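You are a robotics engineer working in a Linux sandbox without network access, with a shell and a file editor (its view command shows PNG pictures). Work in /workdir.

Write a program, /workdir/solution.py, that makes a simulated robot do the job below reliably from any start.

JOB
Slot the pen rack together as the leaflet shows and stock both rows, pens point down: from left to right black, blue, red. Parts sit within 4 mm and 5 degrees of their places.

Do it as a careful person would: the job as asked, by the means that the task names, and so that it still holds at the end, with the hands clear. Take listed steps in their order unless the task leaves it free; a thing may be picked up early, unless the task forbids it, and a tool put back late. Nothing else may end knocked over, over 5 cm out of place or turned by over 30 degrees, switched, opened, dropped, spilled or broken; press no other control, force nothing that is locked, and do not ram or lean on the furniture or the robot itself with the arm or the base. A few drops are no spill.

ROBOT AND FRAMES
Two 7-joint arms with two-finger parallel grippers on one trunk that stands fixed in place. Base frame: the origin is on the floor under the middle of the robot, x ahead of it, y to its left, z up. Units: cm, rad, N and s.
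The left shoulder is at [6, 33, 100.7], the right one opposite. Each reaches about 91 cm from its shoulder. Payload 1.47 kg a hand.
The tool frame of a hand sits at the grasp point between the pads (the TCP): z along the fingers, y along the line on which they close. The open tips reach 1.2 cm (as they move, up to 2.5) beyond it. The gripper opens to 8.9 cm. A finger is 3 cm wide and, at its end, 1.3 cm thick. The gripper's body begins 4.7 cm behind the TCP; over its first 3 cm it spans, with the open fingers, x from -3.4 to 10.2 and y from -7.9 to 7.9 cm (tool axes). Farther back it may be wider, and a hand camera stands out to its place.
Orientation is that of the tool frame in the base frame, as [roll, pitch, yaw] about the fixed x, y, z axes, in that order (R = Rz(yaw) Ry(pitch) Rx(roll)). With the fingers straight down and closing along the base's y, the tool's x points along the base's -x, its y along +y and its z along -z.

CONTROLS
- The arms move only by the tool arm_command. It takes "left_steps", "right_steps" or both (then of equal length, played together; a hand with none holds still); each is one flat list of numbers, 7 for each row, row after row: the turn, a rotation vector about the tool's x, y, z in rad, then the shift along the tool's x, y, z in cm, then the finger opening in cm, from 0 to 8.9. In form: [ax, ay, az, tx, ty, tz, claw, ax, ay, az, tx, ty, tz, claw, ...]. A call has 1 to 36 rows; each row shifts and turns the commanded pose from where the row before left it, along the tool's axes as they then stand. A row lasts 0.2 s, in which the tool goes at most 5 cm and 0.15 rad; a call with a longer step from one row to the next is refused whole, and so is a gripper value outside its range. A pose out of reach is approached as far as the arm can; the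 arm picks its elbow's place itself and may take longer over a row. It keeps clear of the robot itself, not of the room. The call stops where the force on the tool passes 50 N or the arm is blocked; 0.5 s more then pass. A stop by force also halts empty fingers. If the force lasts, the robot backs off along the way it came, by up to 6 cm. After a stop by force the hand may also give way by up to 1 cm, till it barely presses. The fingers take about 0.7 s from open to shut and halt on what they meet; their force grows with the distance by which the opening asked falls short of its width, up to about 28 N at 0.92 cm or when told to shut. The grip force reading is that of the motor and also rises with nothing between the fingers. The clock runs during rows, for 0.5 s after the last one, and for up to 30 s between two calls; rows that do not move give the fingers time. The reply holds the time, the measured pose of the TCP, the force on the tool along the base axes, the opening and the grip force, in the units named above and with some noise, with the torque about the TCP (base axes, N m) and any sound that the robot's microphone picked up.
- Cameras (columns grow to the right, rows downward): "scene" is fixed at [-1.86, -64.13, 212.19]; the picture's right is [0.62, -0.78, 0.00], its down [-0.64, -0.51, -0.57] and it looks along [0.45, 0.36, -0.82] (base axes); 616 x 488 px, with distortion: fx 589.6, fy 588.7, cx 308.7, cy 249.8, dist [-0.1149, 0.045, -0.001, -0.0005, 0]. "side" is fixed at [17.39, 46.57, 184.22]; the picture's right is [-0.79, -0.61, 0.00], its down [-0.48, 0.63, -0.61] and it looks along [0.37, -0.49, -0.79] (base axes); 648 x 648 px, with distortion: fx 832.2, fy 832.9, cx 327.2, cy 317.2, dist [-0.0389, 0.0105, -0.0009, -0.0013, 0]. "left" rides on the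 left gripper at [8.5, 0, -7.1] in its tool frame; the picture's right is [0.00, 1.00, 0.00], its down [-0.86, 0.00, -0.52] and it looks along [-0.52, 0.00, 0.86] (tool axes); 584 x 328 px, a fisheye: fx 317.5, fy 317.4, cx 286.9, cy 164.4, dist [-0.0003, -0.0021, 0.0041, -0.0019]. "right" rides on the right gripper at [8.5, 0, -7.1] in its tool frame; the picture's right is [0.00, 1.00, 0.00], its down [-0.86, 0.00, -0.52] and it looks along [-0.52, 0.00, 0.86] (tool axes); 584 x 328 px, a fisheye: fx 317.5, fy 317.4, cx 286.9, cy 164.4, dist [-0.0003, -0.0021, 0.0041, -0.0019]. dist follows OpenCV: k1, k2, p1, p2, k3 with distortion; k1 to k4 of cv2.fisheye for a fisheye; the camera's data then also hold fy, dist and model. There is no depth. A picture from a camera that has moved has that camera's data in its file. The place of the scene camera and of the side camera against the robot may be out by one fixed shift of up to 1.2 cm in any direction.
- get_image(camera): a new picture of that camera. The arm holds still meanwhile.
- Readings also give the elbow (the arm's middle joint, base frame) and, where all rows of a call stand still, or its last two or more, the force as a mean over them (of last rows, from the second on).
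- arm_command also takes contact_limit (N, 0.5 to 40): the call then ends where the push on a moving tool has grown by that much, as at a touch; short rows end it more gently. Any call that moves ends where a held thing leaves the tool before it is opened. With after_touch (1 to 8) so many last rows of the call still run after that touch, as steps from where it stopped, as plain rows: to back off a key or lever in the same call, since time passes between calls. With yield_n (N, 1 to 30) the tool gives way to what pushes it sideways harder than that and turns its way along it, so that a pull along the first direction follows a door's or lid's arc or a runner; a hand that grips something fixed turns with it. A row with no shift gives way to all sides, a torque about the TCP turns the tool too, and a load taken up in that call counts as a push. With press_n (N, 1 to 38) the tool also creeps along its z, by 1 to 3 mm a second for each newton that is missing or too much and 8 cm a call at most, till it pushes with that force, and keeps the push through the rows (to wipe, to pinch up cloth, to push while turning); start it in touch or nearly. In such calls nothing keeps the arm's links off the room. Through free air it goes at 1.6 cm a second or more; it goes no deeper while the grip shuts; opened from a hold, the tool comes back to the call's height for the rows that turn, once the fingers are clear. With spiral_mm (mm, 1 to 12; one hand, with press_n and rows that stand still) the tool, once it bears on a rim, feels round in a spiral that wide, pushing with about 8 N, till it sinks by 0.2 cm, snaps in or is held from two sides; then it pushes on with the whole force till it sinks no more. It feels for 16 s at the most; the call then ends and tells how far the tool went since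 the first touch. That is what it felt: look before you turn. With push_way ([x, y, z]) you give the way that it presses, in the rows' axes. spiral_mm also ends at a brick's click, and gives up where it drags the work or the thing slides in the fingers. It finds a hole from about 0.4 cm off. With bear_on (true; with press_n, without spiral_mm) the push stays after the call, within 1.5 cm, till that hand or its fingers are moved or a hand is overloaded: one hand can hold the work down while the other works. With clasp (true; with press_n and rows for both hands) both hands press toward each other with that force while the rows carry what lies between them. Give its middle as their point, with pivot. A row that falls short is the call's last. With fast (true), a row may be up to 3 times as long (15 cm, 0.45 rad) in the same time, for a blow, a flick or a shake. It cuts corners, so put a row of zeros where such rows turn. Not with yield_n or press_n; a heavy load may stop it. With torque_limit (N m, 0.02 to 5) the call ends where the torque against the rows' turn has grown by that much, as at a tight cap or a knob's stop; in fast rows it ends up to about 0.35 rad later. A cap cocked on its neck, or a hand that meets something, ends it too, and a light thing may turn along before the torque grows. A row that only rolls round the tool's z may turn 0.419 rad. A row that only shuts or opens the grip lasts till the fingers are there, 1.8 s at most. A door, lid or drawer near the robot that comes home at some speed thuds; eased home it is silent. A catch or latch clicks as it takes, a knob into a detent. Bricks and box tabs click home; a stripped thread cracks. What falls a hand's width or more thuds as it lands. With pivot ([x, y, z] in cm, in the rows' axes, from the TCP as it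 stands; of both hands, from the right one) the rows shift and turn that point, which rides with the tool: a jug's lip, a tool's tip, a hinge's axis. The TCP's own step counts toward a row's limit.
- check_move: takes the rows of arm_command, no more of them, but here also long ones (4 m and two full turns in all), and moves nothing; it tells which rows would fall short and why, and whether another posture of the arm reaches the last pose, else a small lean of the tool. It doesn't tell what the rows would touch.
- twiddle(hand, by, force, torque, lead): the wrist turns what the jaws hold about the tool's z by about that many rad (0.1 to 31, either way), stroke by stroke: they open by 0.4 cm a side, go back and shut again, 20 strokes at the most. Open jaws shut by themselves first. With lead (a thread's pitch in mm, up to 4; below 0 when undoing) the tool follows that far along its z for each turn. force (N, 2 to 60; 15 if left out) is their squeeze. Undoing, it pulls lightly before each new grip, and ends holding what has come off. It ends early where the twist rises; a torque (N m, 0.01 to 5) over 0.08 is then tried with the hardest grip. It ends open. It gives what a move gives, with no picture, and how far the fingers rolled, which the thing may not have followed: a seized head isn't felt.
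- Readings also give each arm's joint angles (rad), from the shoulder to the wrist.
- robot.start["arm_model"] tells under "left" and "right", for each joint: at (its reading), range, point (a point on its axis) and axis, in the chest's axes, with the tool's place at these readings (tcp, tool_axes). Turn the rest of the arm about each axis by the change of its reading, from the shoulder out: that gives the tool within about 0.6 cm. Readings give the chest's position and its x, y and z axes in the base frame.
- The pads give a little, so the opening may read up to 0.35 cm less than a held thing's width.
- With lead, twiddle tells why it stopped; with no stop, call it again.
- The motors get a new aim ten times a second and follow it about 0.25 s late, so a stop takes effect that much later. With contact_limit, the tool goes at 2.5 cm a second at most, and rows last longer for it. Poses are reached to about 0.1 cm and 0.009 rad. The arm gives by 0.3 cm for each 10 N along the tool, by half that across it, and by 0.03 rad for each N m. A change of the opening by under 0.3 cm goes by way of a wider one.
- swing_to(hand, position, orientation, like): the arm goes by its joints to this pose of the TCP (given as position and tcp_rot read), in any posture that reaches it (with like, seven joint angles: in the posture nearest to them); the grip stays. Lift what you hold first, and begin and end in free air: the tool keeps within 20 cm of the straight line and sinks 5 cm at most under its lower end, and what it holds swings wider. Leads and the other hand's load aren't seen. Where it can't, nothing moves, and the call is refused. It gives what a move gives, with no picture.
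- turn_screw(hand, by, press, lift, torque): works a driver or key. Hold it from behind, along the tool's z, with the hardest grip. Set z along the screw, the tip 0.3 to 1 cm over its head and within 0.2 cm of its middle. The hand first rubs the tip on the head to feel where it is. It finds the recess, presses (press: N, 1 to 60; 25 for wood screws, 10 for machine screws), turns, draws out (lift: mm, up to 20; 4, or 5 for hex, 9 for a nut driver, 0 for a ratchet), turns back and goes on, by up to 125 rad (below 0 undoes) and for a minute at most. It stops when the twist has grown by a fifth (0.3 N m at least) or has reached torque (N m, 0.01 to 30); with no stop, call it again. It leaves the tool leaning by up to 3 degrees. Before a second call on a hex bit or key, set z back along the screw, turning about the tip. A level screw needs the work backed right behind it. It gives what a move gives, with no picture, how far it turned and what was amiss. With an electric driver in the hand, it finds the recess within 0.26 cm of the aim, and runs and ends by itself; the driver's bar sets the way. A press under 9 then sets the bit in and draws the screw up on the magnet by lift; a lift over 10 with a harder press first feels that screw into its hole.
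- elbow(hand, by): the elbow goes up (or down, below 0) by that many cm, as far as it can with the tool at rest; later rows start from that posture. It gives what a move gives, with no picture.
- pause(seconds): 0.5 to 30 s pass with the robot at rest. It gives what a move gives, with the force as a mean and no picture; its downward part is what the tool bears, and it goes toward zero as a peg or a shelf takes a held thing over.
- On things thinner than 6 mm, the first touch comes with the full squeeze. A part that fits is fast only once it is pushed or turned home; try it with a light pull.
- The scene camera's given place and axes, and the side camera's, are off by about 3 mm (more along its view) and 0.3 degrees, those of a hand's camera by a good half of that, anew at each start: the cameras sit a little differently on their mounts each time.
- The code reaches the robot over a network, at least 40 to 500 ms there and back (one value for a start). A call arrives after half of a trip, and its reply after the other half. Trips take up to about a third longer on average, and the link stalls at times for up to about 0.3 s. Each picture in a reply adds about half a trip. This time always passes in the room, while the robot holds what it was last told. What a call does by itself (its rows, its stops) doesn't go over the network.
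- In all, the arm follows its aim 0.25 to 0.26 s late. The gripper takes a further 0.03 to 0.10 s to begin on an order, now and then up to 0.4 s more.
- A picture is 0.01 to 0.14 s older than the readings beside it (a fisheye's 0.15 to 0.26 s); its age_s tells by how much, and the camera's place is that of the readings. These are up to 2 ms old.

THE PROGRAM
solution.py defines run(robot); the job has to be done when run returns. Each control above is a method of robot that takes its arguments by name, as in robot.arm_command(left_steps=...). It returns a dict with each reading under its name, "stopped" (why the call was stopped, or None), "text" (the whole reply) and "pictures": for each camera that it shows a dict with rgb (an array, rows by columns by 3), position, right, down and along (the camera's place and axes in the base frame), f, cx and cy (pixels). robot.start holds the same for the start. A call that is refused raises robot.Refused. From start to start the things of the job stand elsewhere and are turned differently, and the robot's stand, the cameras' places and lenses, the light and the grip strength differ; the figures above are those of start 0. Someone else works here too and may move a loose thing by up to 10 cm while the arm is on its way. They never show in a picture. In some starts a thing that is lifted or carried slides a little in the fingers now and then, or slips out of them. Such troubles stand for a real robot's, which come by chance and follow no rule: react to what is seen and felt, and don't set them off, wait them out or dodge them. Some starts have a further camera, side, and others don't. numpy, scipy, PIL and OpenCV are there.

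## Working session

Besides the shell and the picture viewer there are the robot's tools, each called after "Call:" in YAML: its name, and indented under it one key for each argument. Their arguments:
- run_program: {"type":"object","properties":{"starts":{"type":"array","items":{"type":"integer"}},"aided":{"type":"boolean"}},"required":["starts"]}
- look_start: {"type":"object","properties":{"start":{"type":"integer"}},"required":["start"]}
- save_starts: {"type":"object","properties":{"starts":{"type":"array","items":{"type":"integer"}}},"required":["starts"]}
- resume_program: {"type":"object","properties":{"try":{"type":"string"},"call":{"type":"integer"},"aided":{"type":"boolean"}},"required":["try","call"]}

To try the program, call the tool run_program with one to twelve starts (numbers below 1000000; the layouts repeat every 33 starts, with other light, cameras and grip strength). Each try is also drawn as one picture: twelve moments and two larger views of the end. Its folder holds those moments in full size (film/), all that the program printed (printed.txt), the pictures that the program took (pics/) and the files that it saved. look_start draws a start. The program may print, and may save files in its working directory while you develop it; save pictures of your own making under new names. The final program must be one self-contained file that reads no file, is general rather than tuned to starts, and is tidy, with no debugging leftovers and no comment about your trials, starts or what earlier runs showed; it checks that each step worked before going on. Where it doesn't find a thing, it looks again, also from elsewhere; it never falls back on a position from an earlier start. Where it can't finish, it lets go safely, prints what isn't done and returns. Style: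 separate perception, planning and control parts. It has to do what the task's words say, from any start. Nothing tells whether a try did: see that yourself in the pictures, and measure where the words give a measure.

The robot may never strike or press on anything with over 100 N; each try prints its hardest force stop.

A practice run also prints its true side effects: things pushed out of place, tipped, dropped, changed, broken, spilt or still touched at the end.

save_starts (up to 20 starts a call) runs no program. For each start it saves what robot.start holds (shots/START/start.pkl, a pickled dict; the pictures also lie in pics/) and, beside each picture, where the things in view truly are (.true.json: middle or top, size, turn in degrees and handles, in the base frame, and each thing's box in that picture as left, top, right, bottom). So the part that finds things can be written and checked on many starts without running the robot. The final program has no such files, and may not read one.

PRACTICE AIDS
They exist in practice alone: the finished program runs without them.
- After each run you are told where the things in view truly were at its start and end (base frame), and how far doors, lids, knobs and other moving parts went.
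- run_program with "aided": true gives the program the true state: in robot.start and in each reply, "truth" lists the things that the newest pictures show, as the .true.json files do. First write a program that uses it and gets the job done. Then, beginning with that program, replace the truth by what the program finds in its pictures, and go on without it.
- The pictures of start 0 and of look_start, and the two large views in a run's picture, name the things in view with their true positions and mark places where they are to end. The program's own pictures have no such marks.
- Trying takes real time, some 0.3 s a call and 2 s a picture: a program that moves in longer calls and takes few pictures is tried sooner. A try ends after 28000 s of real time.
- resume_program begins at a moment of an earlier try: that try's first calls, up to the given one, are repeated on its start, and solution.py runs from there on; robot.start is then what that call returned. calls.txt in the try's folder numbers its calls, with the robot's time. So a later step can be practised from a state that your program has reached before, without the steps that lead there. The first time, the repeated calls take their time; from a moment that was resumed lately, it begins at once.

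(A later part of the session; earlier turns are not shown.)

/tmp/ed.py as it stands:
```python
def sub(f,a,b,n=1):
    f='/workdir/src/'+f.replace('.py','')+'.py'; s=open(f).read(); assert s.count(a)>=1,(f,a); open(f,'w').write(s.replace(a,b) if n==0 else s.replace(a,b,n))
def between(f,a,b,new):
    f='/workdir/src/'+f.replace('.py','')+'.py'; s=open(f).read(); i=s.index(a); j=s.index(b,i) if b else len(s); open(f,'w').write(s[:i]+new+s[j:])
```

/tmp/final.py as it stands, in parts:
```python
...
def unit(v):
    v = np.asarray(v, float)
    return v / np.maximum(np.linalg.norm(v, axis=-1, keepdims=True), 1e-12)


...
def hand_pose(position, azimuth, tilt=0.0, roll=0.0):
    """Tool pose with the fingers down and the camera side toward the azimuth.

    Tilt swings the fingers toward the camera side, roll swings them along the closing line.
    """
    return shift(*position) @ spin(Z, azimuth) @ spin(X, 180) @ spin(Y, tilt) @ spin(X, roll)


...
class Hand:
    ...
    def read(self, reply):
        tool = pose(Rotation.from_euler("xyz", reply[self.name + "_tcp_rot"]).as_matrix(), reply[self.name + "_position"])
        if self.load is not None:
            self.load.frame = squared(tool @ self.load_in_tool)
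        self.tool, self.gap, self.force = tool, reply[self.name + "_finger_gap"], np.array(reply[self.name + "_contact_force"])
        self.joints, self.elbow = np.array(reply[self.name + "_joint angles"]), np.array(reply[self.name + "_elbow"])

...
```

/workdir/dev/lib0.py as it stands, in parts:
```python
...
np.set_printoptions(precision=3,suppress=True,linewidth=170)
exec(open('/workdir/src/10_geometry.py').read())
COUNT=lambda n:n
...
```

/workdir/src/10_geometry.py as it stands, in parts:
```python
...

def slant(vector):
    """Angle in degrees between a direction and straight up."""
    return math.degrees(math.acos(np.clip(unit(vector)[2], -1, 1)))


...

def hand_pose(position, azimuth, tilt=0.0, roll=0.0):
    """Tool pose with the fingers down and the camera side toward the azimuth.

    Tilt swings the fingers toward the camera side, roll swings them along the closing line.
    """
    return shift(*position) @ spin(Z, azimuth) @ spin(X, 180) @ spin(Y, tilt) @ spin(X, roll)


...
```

Call:
run_program:
  starts: [73,74,75,76,77,78,79,80,81,82]
  aided: true

```text
start 73: the program ran to its end; ended at 23 s after 16 calls; force stops 0; side effects: none; picture: runs/028_start73/film.png
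truly, at the start (base frame, cm): side panel middle [62.2, 23.6, 80.8], turned 25.0 degrees; hole plate middle [78.1, -3.2, 75.4], turned -91.0 degrees; side panel middle [66.3, 25.5, 80.8], turned -155.0 degrees; hole plate middle [84.3, -3.3, 75.4], turned -91.0 degrees; header panel middle [70.7, 27.5, 80.8], turned -65.0 degrees; click pen middle [68.7, -16.9, 81.7], turned -95.0 degrees; click pen middle [68.5, -21.0, 81.7], turned -25.0 degrees; click pen middle [68.1, -25.0, 81.7], turned 45.0 degrees; click pen middle [73.4, -17.1, 81.7], turned 115.0 degrees; click pen middle [73.0, -21.4, 81.7], turned -175.0 degrees; click pen middle [72.7, -25.7, 81.7], turned -105.0 degrees; arm sleeve pack middle [38.0, 65.0, 98.1], turned -6.0 degrees; arm sleeve pack middle [22.0, 65.0, 98.1], turned -1.0 degrees; arm sleeve pack middle [6.0, 65.0, 98.1], turned 4.0 degrees; pen block middle [70.7, -21.1, 76.5], turned -95.0 degrees; pen rack base middle [66.0, -3.0, 76.7], turned -90.0 degrees
truly, at the end (base frame, cm): side panel middle [62.2, 23.6, 80.8], turned 25.0 degrees; hole plate middle [78.1, -3.2, 75.4], turned -91.0 degrees; side panel middle [66.3, 25.5, 80.8], turned -155.0 degrees; hole plate middle [84.3, -3.3, 75.4], turned -91.0 degrees; header panel middle [70.7, 27.5, 80.8], turned -65.0 degrees; click pen middle [68.7, -16.9, 81.7], turned -95.0 degrees; click pen middle [68.5, -21.0, 81.7], turned -25.0 degrees; click pen middle [68.1, -25.0, 81.7], turned 45.0 degrees; click pen middle [73.4, -17.1, 81.7], turned 115.0 degrees; click pen middle [73.0, -21.4, 81.7], turned -175.0 degrees; click pen middle [72.7, -25.7, 81.7], turned -105.0 degrees; pen block middle [70.7, -21.1, 76.5], turned -95.0 degrees; panel holder middle [66.3, 25.5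, 75.0], turned -65.0 degrees; pen rack base middle [66.0, -3.0, 76.7], turned -90.0 degrees; leaflet middle [103.6, -19.5, 87.3], turned -101.0 degrees
~~^^^^^^^
  File "solution.py", line 1417, in follow_shear
    plate, base = self.top_plate, self.base
                                  ^^^^^^^^^
  File "solution.py", line 1169, in base
    return self.stands[BASE]
           ~~~~~~~~~~~^^^^^^
KeyError: <<run_path>.Shape object at 0x7f4523c186e0>

start 74: the program ran to its end; ended at 23 s after 16 calls; force stops 0; side effects: none; picture: runs/028_start74/film.png
truly, at the start (base frame, cm): side panel middle [67.4, 24.8, 80.8], turned -7.0 degrees; hole plate middle [76.4, -5.9, 75.4], turned -87.0 degrees; side panel middle [71.8, 24.2, 80.8], turned 173.0 degrees; hole plate middle [82.6, -5.5, 75.4], turned -87.0 degrees; header panel middle [76.7, 23.6, 80.8], turned -97.0 degrees; click pen middle [65.2, -18.4, 81.7], turned -94.0 degrees; click pen middle [65.1, -22.5, 81.7], turned -24.0 degrees; click pen middle [64.7, -26.5, 81.7], turned 46.0 degrees; click pen middle [70.0, -18.5, 81.7], turned 116.0 degrees; click pen middle [69.6, -22.8, 81.7], turned -174.0 degrees; click pen middle [69.4, -27.1, 81.7], turned -104.0 degrees; arm sleeve pack middle [33.0, 70.0, 98.1], turned -6.0 degrees; arm sleeve pack middle [17.0, 70.0, 98.1], turned -1.0 degrees; date bag middle [31.0, 70.6, 65.4], turned 3.0 degrees; pen block middle [67.3, -22.6, 76.5], turned -94.0 degrees; pen rack base middle [61.0, 2.0, 76.7], turned -90.0 degrees
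truly, at the end (base frame, cm): side panel middle [67.4, 24.8, 80.8], turned -7.0 degrees; hole plate middle [76.4, -5.9, 75.4], turned -87.0 degrees; side panel middle [71.8, 24.2, 80.8], turned 173.0 degrees; hole plate middle [82.6, -5.5, 75.4], turned -87.0 degrees; header panel middle [76.7, 23.6, 80.8], turned -97.0 degrees; click pen middle [65.2, -18.4, 81.7], turned -94.0 degrees; click pen middle [65.1, -22.5, 81.7], turned -24.0 degrees; click pen middle [64.7, -26.5, 81.7], turned 46.0 degrees; click pen middle [70.0, -18.5, 81.7], turned 116.0 degrees; click pen middle [69.6, -22.8, 81.7], turned -174.0 degrees; click pen middle [69.4, -27.1, 81.7], turned -104.0 degrees; pen block middle [67.3, -22.6, 76.5], turned -94.0 degrees; panel holder middle [71.8, 24.2, 75.0], turned -97.0 degrees; plate rest middle [79.5, -5.7, 74.6], turned -87.0 degrees; pen rack base middle [61.0, 2.0, 76.7], turned -90.0 degrees; leaflet middle [101.2, -14.9, 87.3], turned -90.0 degrees
~~^^^^^^^
  File "solution.py", line 1417, in follow_shear
    plate, base = self.top_plate, self.base
                                  ^^^^^^^^^
  File "solution.py", line 1169, in base
    return self.stands[BASE]
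           ~~~~~~~~~~~^^^^^^
KeyError: <<run_path>.Shape object at 0x7fcfc8b546e0>

start 75: the program ran to its end; ended at 24 s after 16 calls; force stops 0; side effects: none; picture: runs/028_start75/film.png
truly, at the start (base frame, cm): side panel middle [54.9, 39.2, 80.8], turned 6.0 degrees; hole plate middle [76.9, 22.3, 75.4], turned -102.0 degrees; side panel middle [59.4, 39.8, 80.8], turned -174.0 degrees; hole plate middle [83.0, 21.0, 75.4], turned -102.0 degrees; header panel middle [64.2, 40.3, 80.8], turned -84.0 degrees; click pen middle [67.1, -5.4, 81.7], turned -123.0 degrees; click pen middle [65.0, -8.9, 81.7], turned -53.0 degrees; click pen middle [62.8, -12.3, 81.7], turned 17.0 degrees; click pen middle [71.2, -7.7, 81.7], turned 87.0 degrees; click pen middle [68.8, -11.4, 81.7], turned 157.0 degrees; click pen middle [66.6, -15.0, 81.7], turned -133.0 degrees; arm sleeve pack middle [33.0, 80.0, 98.1], turned -6.0 degrees; arm sleeve pack middle [17.0, 80.0, 98.1], turned -1.0 degrees; date bag middle [31.0, 80.6, 65.4], turned 3.0 degrees
truly, at the end (base frame, cm): side panel middle [54.9, 39.2, 80.8], turned 6.0 degrees; hole plate middle [76.9, 22.3, 75.4], turned -102.0 degrees; side panel middle [59.4, 39.8, 80.8], turned -174.0 degrees; hole plate middle [83.0, 21.0, 75.4], turned -102.0 degrees; header panel middle [64.2, 40.3, 80.8], turned -84.0 degrees; click pen middle [67.1, -5.4, 81.7], turned -123.0 degrees; click pen middle [65.0, -8.9, 81.7], turned -53.0 degrees; click pen middle [62.8, -12.3, 81.7], turned 17.0 degrees; click pen middle [71.2, -7.7, 81.7], turned 87.0 degrees; click pen middle [68.8, -11.4, 81.7], turned 157.0 degrees; click pen middle [66.6, -15.0, 81.7], turned -133.0 degrees; panel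 holder middle [59.4, 39.8, 75.0], turned -84.0 degrees; plate rest middle [80.0, 21.7, 74.6], turned -102.0 degrees; pen block middle [66.9, -10.1, 76.5], turned -123.0 degrees; pen rack base middle [61.0, 12.0, 76.7], turned -90.0 degrees
~~^^^^^^^
  File "solution.py", line 1417, in follow_shear
    plate, base = self.top_plate, self.base
                                  ^^^^^^^^^
  File "solution.py", line 1169, in base
    return self.stands[BASE]
           ~~~~~~~~~~~^^^^^^
KeyError: <<run_path>.Shape object at 0x7f43ad5446e0>

start 76: the program ran to its end; ended at 23 s after 16 calls; force stops 0; side effects: none; picture: runs/028_start76/film.png
truly, at the start (base frame, cm): side panel middle [65.4, 29.5, 80.8], turned 9.0 degrees; hole plate middle [80.9, 4.8, 75.4], turned -95.0 degrees; side panel middle [69.8, 30.2, 80.8], turned -171.0 degrees; hole plate middle [87.1, 4.2, 75.4], turned -95.0 degrees; header panel middle [74.6, 30.9, 80.8], turned -81.0 degrees; click pen middle [64.6, -13.6, 81.7], turned -73.0 degrees; click pen middle [65.9, -17.5, 81.7], turned -3.0 degrees; click pen middle [67.1, -21.4, 81.7], turned 67.0 degrees; click pen middle [69.0, -12.0, 81.7], turned 137.0 degrees; click pen middle [70.3, -16.1, 81.7], turned -153.0 degrees; click pen middle [71.7, -20.2, 81.7], turned -83.0 degrees; arm sleeve pack middle [38.0, 70.0, 97.6]; arm sleeve pack middle [22.0, 70.0, 98.1], turned -1.0 degrees; date bag middle [36.0, 70.6, 65.4], turned 3.0 degrees; date bag middle [11.6, 70.9, 65.4], turned -2.0 degrees
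truly, at the end (base frame, cm): side panel middle [65.4, 29.5, 80.8], turned 9.0 degrees; hole plate middle [80.9, 4.8, 75.4], turned -95.0 degrees; side panel middle [69.8, 30.2, 80.8], turned -171.0 degrees; hole plate middle [87.1, 4.2, 75.4], turned -95.0 degrees; header panel middle [74.6, 30.9, 80.8], turned -81.0 degrees; click pen middle [64.6, -13.6, 81.7], turned -73.0 degrees; click pen middle [65.9, -17.5, 81.7], turned -3.0 degrees; click pen middle [67.1, -21.4, 81.7], turned 67.0 degrees; click pen middle [69.0, -12.0, 81.7], turned 137.0 degrees; click pen middle [70.3, -16.1, 81.7], turned -153.0 degrees; click pen middle [71.7, -20.2, 81.7], turned -83.0 degrees; panel holder middle [69.8, 30.2, 75.0], turned -81.0 degrees; pen block middle [68.1, -16.8, 76.5], turned -73.0 degrees; pen rack base middle [66.0, 2.0, 76.7], turned -90.0 degrees
~~^^^^^^^
  File "solution.py", line 1417, in follow_shear
    plate, base = self.top_plate, self.base
                                  ^^^^^^^^^
  File "solution.py", line 1169, in base
    return self.stands[BASE]
           ~~~~~~~~~~~^^^^^^
KeyError: <<run_path>.Shape object at 0x7fd25e5b46e0>

start 77: the program ran to its end; ended at 22 s after 16 calls; force stops 0; side effects: none; picture: runs/028_start77/film.png
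truly, at the start (base frame, cm): side panel middle [62.8, 18.4, 80.8], turned 13.0 degrees; hole plate middle [81.8, -15.9, 75.4], turned -60.0 degrees; side panel middle [67.2, 19.3, 80.8], turned -167.0 degrees; hole plate middle [87.1, -12.8, 75.4], turned -60.0 degrees; header panel middle [71.9, 20.4, 80.8], turned -77.0 degrees; click pen middle [65.5, -22.1, 81.7], turned -79.0 degrees; click pen middle [66.4, -26.1, 81.7], turned -9.0 degrees; click pen middle [67.2, -30.1, 81.7], turned 61.0 degrees; click pen middle [70.1, -20.9, 81.7], turned 131.0 degrees; click pen middle [70.9, -25.2, 81.7], turned -159.0 degrees; click pen middle [71.9, -29.4, 81.7], turned -89.0 degrees; arm sleeve pack middle [38.0, 60.0, 98.1], turned -6.0 degrees; arm sleeve pack middle [22.0, 60.0, 98.1], turned -1.0 degrees; date bag middle [36.0, 60.6, 65.4], turned 3.0 degrees
truly, at the end (base frame, cm): side panel middle [62.8, 18.4, 80.8], turned 13.0 degrees; hole plate middle [81.8, -15.9, 75.4], turned -60.0 degrees; side panel middle [67.2, 19.3, 80.8], turned -167.0 degrees; hole plate middle [87.1, -12.8, 75.4], turned -60.0 degrees; header panel middle [71.9, 20.4, 80.8], turned -77.0 degrees; click pen middle [65.5, -22.1, 81.7], turned -79.0 degrees; click pen middle [66.4, -26.1, 81.7], turned -9.0 degrees; click pen middle [67.2, -30.1, 81.7], turned 61.0 degrees; click pen middle [70.1, -20.9, 81.7], turned 131.0 degrees; click pen middle [70.9, -25.2, 81.7], turned -159.0 degrees; click pen middle [71.9, -29.4, 81.7], turned -89.0 degrees; pen block middle [68.7, -25.6, 76.5], turned -79.0 degrees; panel holder middle [67.2, 19.3, 75.0], turned -77.0 degrees; pen rack base middle [66.0, -8.0, 76.7], turned -90.0 degrees; plate rest middle [84.5, -14.3, 74.6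], turned -60.0 degrees; arm sleeve pack middle [38.0, 60.0, 98.1], turned -6.0 degrees
~~^^^^^^^
  File "solution.py", line 1417, in follow_shear
    plate, base = self.top_plate, self.base
                                  ^^^^^^^^^
  File "solution.py", line 1169, in base
    return self.stands[BASE]
           ~~~~~~~~~~~^^^^^^
KeyError: <<run_path>.Shape object at 0x7f593c1b86e0>

start 78: the program ran to its end; ended at 21 s after 16 calls; force stops 0; side effects: none; picture: runs/028_start78/film.png
truly, at the start (base frame, cm): side panel middle [57.7, 28.8, 80.8], turned 27.0 degrees; hole plate middle [72.6, 7.3, 75.4], turned -89.0 degrees; side panel middle [61.7, 30.8, 80.8], turned -153.0 degrees; hole plate middle [78.8, 7.5, 75.4], turned -89.0 degrees; header panel middle [66.0, 33.0, 80.8], turned -63.0 degrees; click pen middle [59.8, -15.6, 81.7], turned -64.0 degrees; click pen middle [61.7, -19.2, 81.7], turned 6.0 degrees; click pen middle [63.5, -22.9, 81.7], turned 76.0 degrees; click pen middle [63.9, -13.3, 81.7], turned 146.0 degrees; click pen middle [65.8, -17.2, 81.7], turned -144.0 degrees; click pen middle [67.8, -21.0, 81.7], turned -74.0 degrees; pen rack base middle [61.0, 7.0, 76.7], turned -90.0 degrees; panel holder middle [61.7, 30.8, 75.0], turned -63.0 degrees
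truly, at the end (base frame, cm): side panel middle [57.7, 28.8, 80.8], turned 27.0 degrees; hole plate middle [72.6, 7.3, 75.4], turned -89.0 degrees; side panel middle [61.7, 30.8, 80.8], turned -153.0 degrees; hole plate middle [78.8, 7.5, 75.4], turned -89.0 degrees; header panel middle [66.0, 33.0, 80.8], turned -63.0 degrees; click pen middle [59.8, -15.6, 81.7], turned -64.0 degrees; click pen middle [61.7, -19.2, 81.7], turned 6.0 degrees; click pen middle [63.5, -22.9, 81.7], turned 76.0 degrees; click pen middle [63.9, -13.3, 81.7], turned 146.0 degrees; click pen middle [65.8, -17.2, 81.7], turned -144.0 degrees; click pen middle [67.8, -21.0, 81.7], turned -74.0 degrees; panel holder middle [61.7, 30.8, 75.0], turned -63.0 degrees; pen block middle [63.8, -18.2, 76.5], turned -64.0 degrees; pen rack base middle [61.0, 7.0, 76.7], turned -90.0 degrees; plate rest middle [75.7, 7.4, 74.6], turned -89.0 degrees
~~^^^^^^^
  File "solution.py", line 1417, in follow_shear
    plate, base = self.top_plate, self.base
                                  ^^^^^^^^^
  File "solution.py", line 1169, in base
    return self.stands[BASE]
           ~~~~~~~~~~~^^^^^^
KeyError: <<run_path>.Shape object at 0x7fd00a8dc6e0>

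start 79: the program ran to its end; ended at 21 s after 16 calls; force stops 0; side effects: none; picture: runs/028_start79/film.png
truly, at the start (base frame, cm): side panel middle [56.5, 24.1, 80.8], turned -14.0 degrees; hole plate middle [76.0, -7.0, 75.4], turned -88.0 degrees; side panel middle [60.9, 23.0, 80.8], turned 166.0 degrees; hole plate middle [82.2, -6.7, 75.4], turned -88.0 degrees; header panel middle [65.6, 21.8, 80.8], turned -104.0 degrees; click pen middle [60.6, -17.1, 81.7], turned -88.0 degrees; click pen middle [60.8, -21.2, 81.7], turned -18.0 degrees; click pen middle [60.9, -25.3, 81.7], turned 52.0 degrees; click pen middle [65.3, -16.7, 81.7], turned 122.0 degrees; click pen middle [65.4, -21.1, 81.7], turned -168.0 degrees; click pen middle [65.6, -25.4, 81.7], turned -98.0 degrees; panel holder middle [60.9, 23.0, 75.0], turned -104.0 degrees; pen rack base middle [61.0, -3.0, 76.7], turned -90.0 degrees
truly, at the end (base frame, cm): side panel middle [56.5, 24.1, 80.8], turned -14.0 degrees; hole plate middle [76.0, -7.0, 75.4], turned -88.0 degrees; side panel middle [60.9, 23.0, 80.8], turned 166.0 degrees; hole plate middle [82.2, -6.7, 75.4], turned -88.0 degrees; header panel middle [65.6, 21.8, 80.8], turned -104.0 degrees; click pen middle [60.6, -17.1, 81.7], turned -88.0 degrees; click pen middle [60.8, -21.2, 81.7], turned -18.0 degrees; click pen middle [60.9, -25.3, 81.7], turned 52.0 degrees; click pen middle [65.3, -16.7, 81.7], turned 122.0 degrees; click pen middle [65.4, -21.1, 81.7], turned -168.0 degrees; click pen middle [65.6, -25.4, 81.7], turned -98.0 degrees; pen block middle [63.1, -21.1, 76.5], turned -88.0 degrees; panel holder middle [60.9, 23.0, 75.0], turned -104.0 degrees; plate rest middle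 [79.1, -6.9, 74.6], turned -88.0 degrees; pen rack base middle [61.0, -3.0, 76.7], turned -90.0 degrees; leaflet middle [96.5, -8.2, 87.3], turned -90.0 degrees
~~^^^^^^^
  File "solution.py", line 1417, in follow_shear
    plate, base = self.top_plate, self.base
                                  ^^^^^^^^^
  File "solution.py", line 1169, in base
    return self.stands[BASE]
           ~~~~~~~~~~~^^^^^^
KeyError: <<run_path>.Shape object at 0x7f03aa0546e0>

start 80: the program ran to its end; ended at 21 s after 16 calls; force stops 0; side effects: none; picture: runs/028_start80/film.png
truly, at the start (base frame, cm): side panel middle [54.4, 22.4, 80.8], turned 0.0 degrees; hole plate middle [74.8, 7.5, 75.4], turned -98.0 degrees; side panel middle [58.9, 22.4, 80.8], turned -180.0 degrees; hole plate middle [81.0, 6.6, 75.4], turned -98.0 degrees; header panel middle [63.7, 22.4, 80.8], turned -90.0 degrees; click pen middle [63.2, -17.8, 81.7], turned -55.0 degrees; click pen middle [65.7, -21.1, 81.7], turned 15.0 degrees; click pen middle [68.0, -24.5, 81.7], turned 85.0 degrees; click pen middle [67.0, -14.9, 81.7], turned 155.0 degrees; click pen middle [69.4, -18.5, 81.7], turned -135.0 degrees; click pen middle [71.9, -22.0, 81.7], turned -65.0 degrees; panel holder middle [58.9, 22.4, 75.0], turned -90.0 degrees; pen rack base middle [61.0, 2.0, 76.7], turned -90.0 degrees
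truly, at the end (base frame, cm): side panel middle [54.4, 22.4, 80.8], turned 0.0 degrees; hole plate middle [74.8, 7.5, 75.4], turned -98.0 degrees; side panel middle [58.9, 22.4, 80.8], turned -180.0 degrees; hole plate middle [81.0, 6.6, 75.4], turned -98.0 degrees; header panel middle [63.7, 22.4, 80.8], turned -90.0 degrees; click pen middle [63.2, -17.8, 81.7], turned -55.0 degrees; click pen middle [65.7, -21.1, 81.7], turned 15.0 degrees; click pen middle [68.0, -24.5, 81.7], turned 85.0 degrees; click pen middle [67.0, -14.9, 81.7], turned 155.0 degrees; click pen middle [69.4, -18.5, 81.7], turned -135.0 degrees; click pen middle [71.9, -22.0, 81.7], turned -65.0 degrees; pen block middle [67.5, -19.8, 76.5], turned -55.0 degrees; panel holder middle [58.9, 22.4, 75.0], turned -90.0 degrees; plate rest middle [77.9, 7.0, 74.6], turned -98.0 degrees; leaflet middle [99.0, -15.6, 87.3], turned -100.0 degrees; pen rack base middle [61.0, 2.0, 76.7], turned -90.0 degrees
~~^^^^^^^
  File "solution.py", line 1417, in follow_shear
    plate, base = self.top_plate, self.base
                                  ^^^^^^^^^
  File "solution.py", line 1169, in base
    return self.stands[BASE]
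           ~~~~~~~~~~~^^^^^^
KeyError: <<run_path>.Shape object at 0x7f61d02706e0>

start 81: the program ran to its end; ended at 24 s after 16 calls; force stops 0; side effects: none; picture: runs/028_start81/film.png
truly, at the start (base frame, cm): side panel middle [57.8, 22.2, 80.8], turned 27.0 degrees; hole plate middle [74.2, -0.2, 75.4], turned -93.0 degrees; side panel middle [61.9, 24.3, 80.8], turned -153.0 degrees; hole plate middle [80.4, -0.5, 75.4], turned -93.0 degrees; header panel middle [66.2, 26.5, 80.8], turned -63.0 degrees; click pen middle [60.3, -18.6, 81.7], turned -78.0 degrees; click pen middle [61.3, -22.6, 81.7], turned -8.0 degrees; click pen middle [62.2, -26.6, 81.7], turned 62.0 degrees; click pen middle [64.9, -17.3, 81.7], turned 132.0 degrees; click pen middle [65.8, -21.6, 81.7], turned -158.0 degrees; click pen middle [66.8, -25.8, 81.7], turned -88.0 degrees; panel holder middle [61.9, 24.3, 75.0], turned -63.0 degrees; pen rack base middle [61.0, 2.0, 76.7], turned -90.0 degrees
truly, at the end (base frame, cm): side panel middle [57.8, 22.2, 80.8], turned 27.0 degrees; hole plate middle [74.2, -0.2, 75.4], turned -93.0 degrees; side panel middle [61.9, 24.3, 80.8], turned -153.0 degrees; hole plate middle [80.4, -0.5, 75.4], turned -93.0 degrees; header panel middle [66.2, 26.5, 80.8], turned -63.0 degrees; click pen middle [60.3, -18.6, 81.7], turned -78.0 degrees; click pen middle [61.3, -22.6, 81.7], turned -8.0 degrees; click pen middle [62.2, -26.6, 81.7], turned 62.0 degrees; click pen middle [64.9, -17.3, 81.7], turned 132.0 degrees; click pen middle [65.8, -21.6, 81.7], turned -158.0 degrees; click pen middle [66.8, -25.8, 81.7], turned -88.0 degrees; pen block middle [63.6, -22.1, 76.5], turned -78.0 degrees;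 panel holder middle [61.9, 24.3, 75.0], turned -63.0 degrees; leaflet middle [95.9, -17.1, 87.3], turned -94.0 degrees; pen rack base middle [61.0, 2.0, 76.7], turned -90.0 degrees
~~^^^^^^^
  File "solution.py", line 1417, in follow_shear
    plate, base = self.top_plate, self.base
                                  ^^^^^^^^^
  File "solution.py", line 1169, in base
    return self.stands[BASE]
           ~~~~~~~~~~~^^^^^^
KeyError: <<run_path>.Shape object at 0x7f53d5b546e0>

start 82: the program ran to its end; ended at 22 s after 16 calls; force stops 0; side effects: none; picture: runs/028_start82/film.png
truly, at the start (base frame, cm): side panel middle [65.2, 15.8, 80.8], turned -3.0 degrees; hole plate middle [72.5, -4.7, 75.4], turned -90.0 degrees; side panel middle [69.7, 15.6, 80.8], turned 177.0 degrees; hole plate middle [78.7, -4.7, 75.4], turned -90.0 degrees; header panel middle [74.6, 15.3, 80.8], turned -93.0 degrees; click pen middle [58.6, -23.3, 81.7], turned -70.0 degrees; click pen middle [60.2, -27.1, 81.7], turned 0.0 degrees; click pen middle [61.6, -30.9, 81.7], turned 70.0 degrees; click pen middle [63.0, -21.4, 81.7], turned 140.0 degrees; click pen middle [64.4, -25.5, 81.7], turned -150.0 degrees; click pen middle [66.0, -29.5, 81.7], turned -80.0 degrees; panel holder middle [69.7, 15.6, 75.0], turned -93.0 degrees; arm sleeve pack middle [33.0, 60.0, 98.1], turned -6.0 degrees; pen rack base middle [61.0, -8.0, 76.7], turned -90.0 degrees
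truly, at the end (base frame, cm): side panel middle [65.2, 15.8, 80.8], turned -3.0 degrees; hole plate middle [72.5, -4.7, 75.4], turned -90.0 degrees; side panel middle [69.7, 15.6, 80.8], turned 177.0 degrees; hole plate middle [78.7, -4.7, 75.4], turned -90.0 degrees; header panel middle [74.6, 15.3, 80.8], turned -93.0 degrees; click pen middle [58.6, -23.3, 81.7], turned -70.0 degrees; click pen middle [60.2, -27.1, 81.7], turned 0.0 degrees; click pen middle [61.6, -30.9, 81.7], turned 70.0 degrees; click pen middle [63.0, -21.4, 81.7], turned 140.0 degrees; click pen middle [64.4, -25.5, 81.7], turned -150.0 degrees; click pen middle [66.0, -29.5, 81.7], turned -80.0 degrees; pen block middle [62.3, -26.3, 76.5], turned -70.0 degrees; panel holder middle [69.7, 15.6, 75.0], turned -93.0 degrees; pen rack base middle [61.0, -8.0, 76.7], turned -90.0 degrees; plate rest middle [75.6, -4.7, 74.6], turned -90.0 degrees
~~^^^^^^^
  File "solution.py", line 1417, in follow_shear
    plate, base = self.top_plate, self.base
                                  ^^^^^^^^^
  File "solution.py", line 1169, in base
    return self.stands[BASE]
           ~~~~~~~~~~~^^^^^^
KeyError: <<run_path>.Shape object at 0x7f022a6b46e0>
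```

```bash
cd /workdir; cat > /tmp/e2.py <<'EOF'
exec(open('/tmp/ed.py').read())
sub('38_scene','''        plate, base = self.top_plate, self.base
        if plate is None:
            return
''','''        if self.top_plate is None:
            return
        plate, base = self.top_plate, self.base
''')
between('10_geometry','def slant(vector):','def hand_pose(','')
EOF
python3 /tmp/e2.py; cat >> dev/tail.py <<'EOF'
def slant(vector): return math.degrees(math.acos(np.clip(unit(vector)[2], -1, 1)))
def wrap(degrees): return (degrees + 180) % 360 - 180
EOF
rm -rf runs/028_start*/log.pkl; python3 dev/build.py; cat dev/rp.py; grep -l "slant\|wrap(" dev/*.py; grep -c TROUBLE runs/027*/notes.txt
```

```text
"""rp(run,call): replay a try with its own solution.py; returns its globals (G['JOB'] is the job)."""
import os
def rp(run,call):
    s=open(f'/workdir/runs/{run}/solution.py').read(); os.environ['DUMP']='/tmp'
    s=s[:s.index("REPLAY=()")]+f"REPLAY=('/workdir/runs/{run}/log.pkl',{call})\n"+open('/workdir/dev/tail.py').read()
    G={'__name__':'x'}; exec(compile(s,'s','exec'),G); G['NOTES']=open(os.devnull,'w'); ji=G['Job'].__init__
    def init(j,r): G['JOB']=j; ji(j,r)
    G['Job'].__init__=init; G['run'](None,G['REPLAY']); return G
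dev/e_touch.py
dev/geometry0.py
dev/tail.py
runs/027_start63/notes.txt:4
runs/027_start64/notes.txt:0
runs/027_start65/notes.txt:8
runs/027_start66/notes.txt:0
runs/027_start67/notes.txt:0
runs/027_start68/notes.txt:1
runs/027_start69/notes.txt:5
runs/027_start70/notes.txt:5
runs/027_start71/notes.txt:0
runs/027_start72/notes.txt:10
```

```bash
cd /workdir; cat > dev/smoke.py <<'EOF'
"""smoke.py RUN CALL: current sources against an old log, as far as the calls agree"""
import os,sys,glob
src=''.join(open(f).read().rstrip('\n')+'\n\n\n' for f in sorted(glob.glob('/workdir/src/*.py'))); os.environ['DUMP']='/tmp'
s=src+f"REPLAY=('/workdir/runs/{sys.argv[1]}/log.pkl',{sys.argv[2]})\n"+open('/workdir/dev/tail.py').read()
G={'__name__':'x'}; exec(compile(s,'s','exec'),G); G['run'](None,G['REPLAY'])
EOF
OMP_NUM_THREADS=1 timeout 560 python3 dev/smoke.py 027_start64 330 > /tmp/smoke.txt 2>&1; grep -v "travel\|measure\| arm_c" /tmp/smoke.txt | tail -40 | cut -c1-200
```

```text
[232 424s] trim [-0.11  0.57  0.78] [-1.18 -0.29 -0.  ]
[233 426s] swung [-0.24 -0.38 -0.01  2.01 -0.    1.52 -0.25]
[233 426s] pick header left 1.27 [  0.    0.    9.4 180.    0.  -90. ] 0.5 True None
[235 432s] trim [0.03 0.02 0.01] [-0.19  0.18 -0.07]
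[239 439s] trim [0.09 0.03 0.02] [-0.04 -0.34  0.15]
[241 441s] trim [-0.01 -0.04 -0.02] [ 0.3  -0.05 -0.28]
[242 443s] at [ 0.05 -0.01  0.11 -0.09 -0.29  0.28] False
[243 445s] gripped 0.51 [ 0.5 -0.6 -0.4] [ 0.05 -0.01  0.09 -0.09 -0.29  0.22]
[247 453s] trim [ 0.06 -0.01 -0.04] [-0.03  0.2  -0.1 ]
[250 460s] trim [-0.01  0.03  0.03] [0.01 0.06 0.22]
[254 463s] depths [-3.48 -3.48]
[255 466s] trim [-0.02 -0.03  0.03] [ 0.35 -0.11 -0.11]
[256 467s] trim [-0.01 -0.01 -0.01] [-0.33  0.07 -0.12]
[257 469s] trim [-0.01 -0.01 -0.02] [-0.33  0.07 -0.12]
[259 479s] peck 0 0 [-0.04 -0.21 -0.72 -0.04 -0.14  0.22] [-0.2 -0.5 -1.3]
[261 479s] depths [ 0.73 -0.22]
[262 481s] trim [ 0.05 -0.14 -0.13] [-0.11  0.15  0.04]
[263 484s] peck 1 0 [-0.08 -0.25 -0.7  -0.09 -0.2  -0.6 ] [-0.1  0.3 -0.7]
[265 484s] depths [0.71 0.62]
[267 490s] home 3.0 [-0.02 -0.06  0.01  0.04 -0.07  0.09] [-1.   0.  -0.3]
[269 490s] JUMP -0.42 0.002 140 165 64 155
[269 490s] depths [2.03 1.98]
[272 498s] SEATED header
[274 498s] HOME header True [-0.09 -0.01 -0.02] [0.   0.23 0.06]
[276 508s] trim [-0.29 -0.19 -0.12] [ 0.03 -0.17  0.11]
[276 508s] pick pen right 1.03 [ -0.44   0.    11.52 180.   -20.     0.  ] 1.1 True None
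[278 511s] trim [-0.05 -0.03  0.09] [0.13 0.24 0.03]
[283 522s] trim [ 0.03 -0.03 -0.03] [-0.23 -0.41 -0.2 ]
[285 525s] trim [-0.02 -0.03 -0.01] [ 0.23 -0.06  0.15]
[286 529s] at [ 0.    0.06 -0.03 -0.11  0.15 -0.2 ] False
[287 530s] gripped 1.04 [-0.6 -0.7  0.1] [-0.    0.04 -0.07  0.13  0.21 -0.09]
[290 540s] trim [ 0.03  0.05 -0.01] [ 0.03 -0.06 -0.16]
[293 545s] trim [ 0.08 -0.09 -0.04] [-0.24  0.24  0.16]
[297 548s] depths [-2.79]
[298 550s] trim [ 0.02 -0.05  0.04] [ 0.33 -0.01 -0.15]
[299 552s] trim [-0.03  0.04  0.04] [-0.32  0.11 -0.09]
[300 553s] trim [ 0.02 -0.05  0.03] [-0.32  0.11 -0.09]
[301 559s] peck 0 0 [-0.01 -0.1  -0.55] [0.  0.1 0.3]
[301 559s] depths [0.55]
[301 559s] cpu 97 rss 284
```

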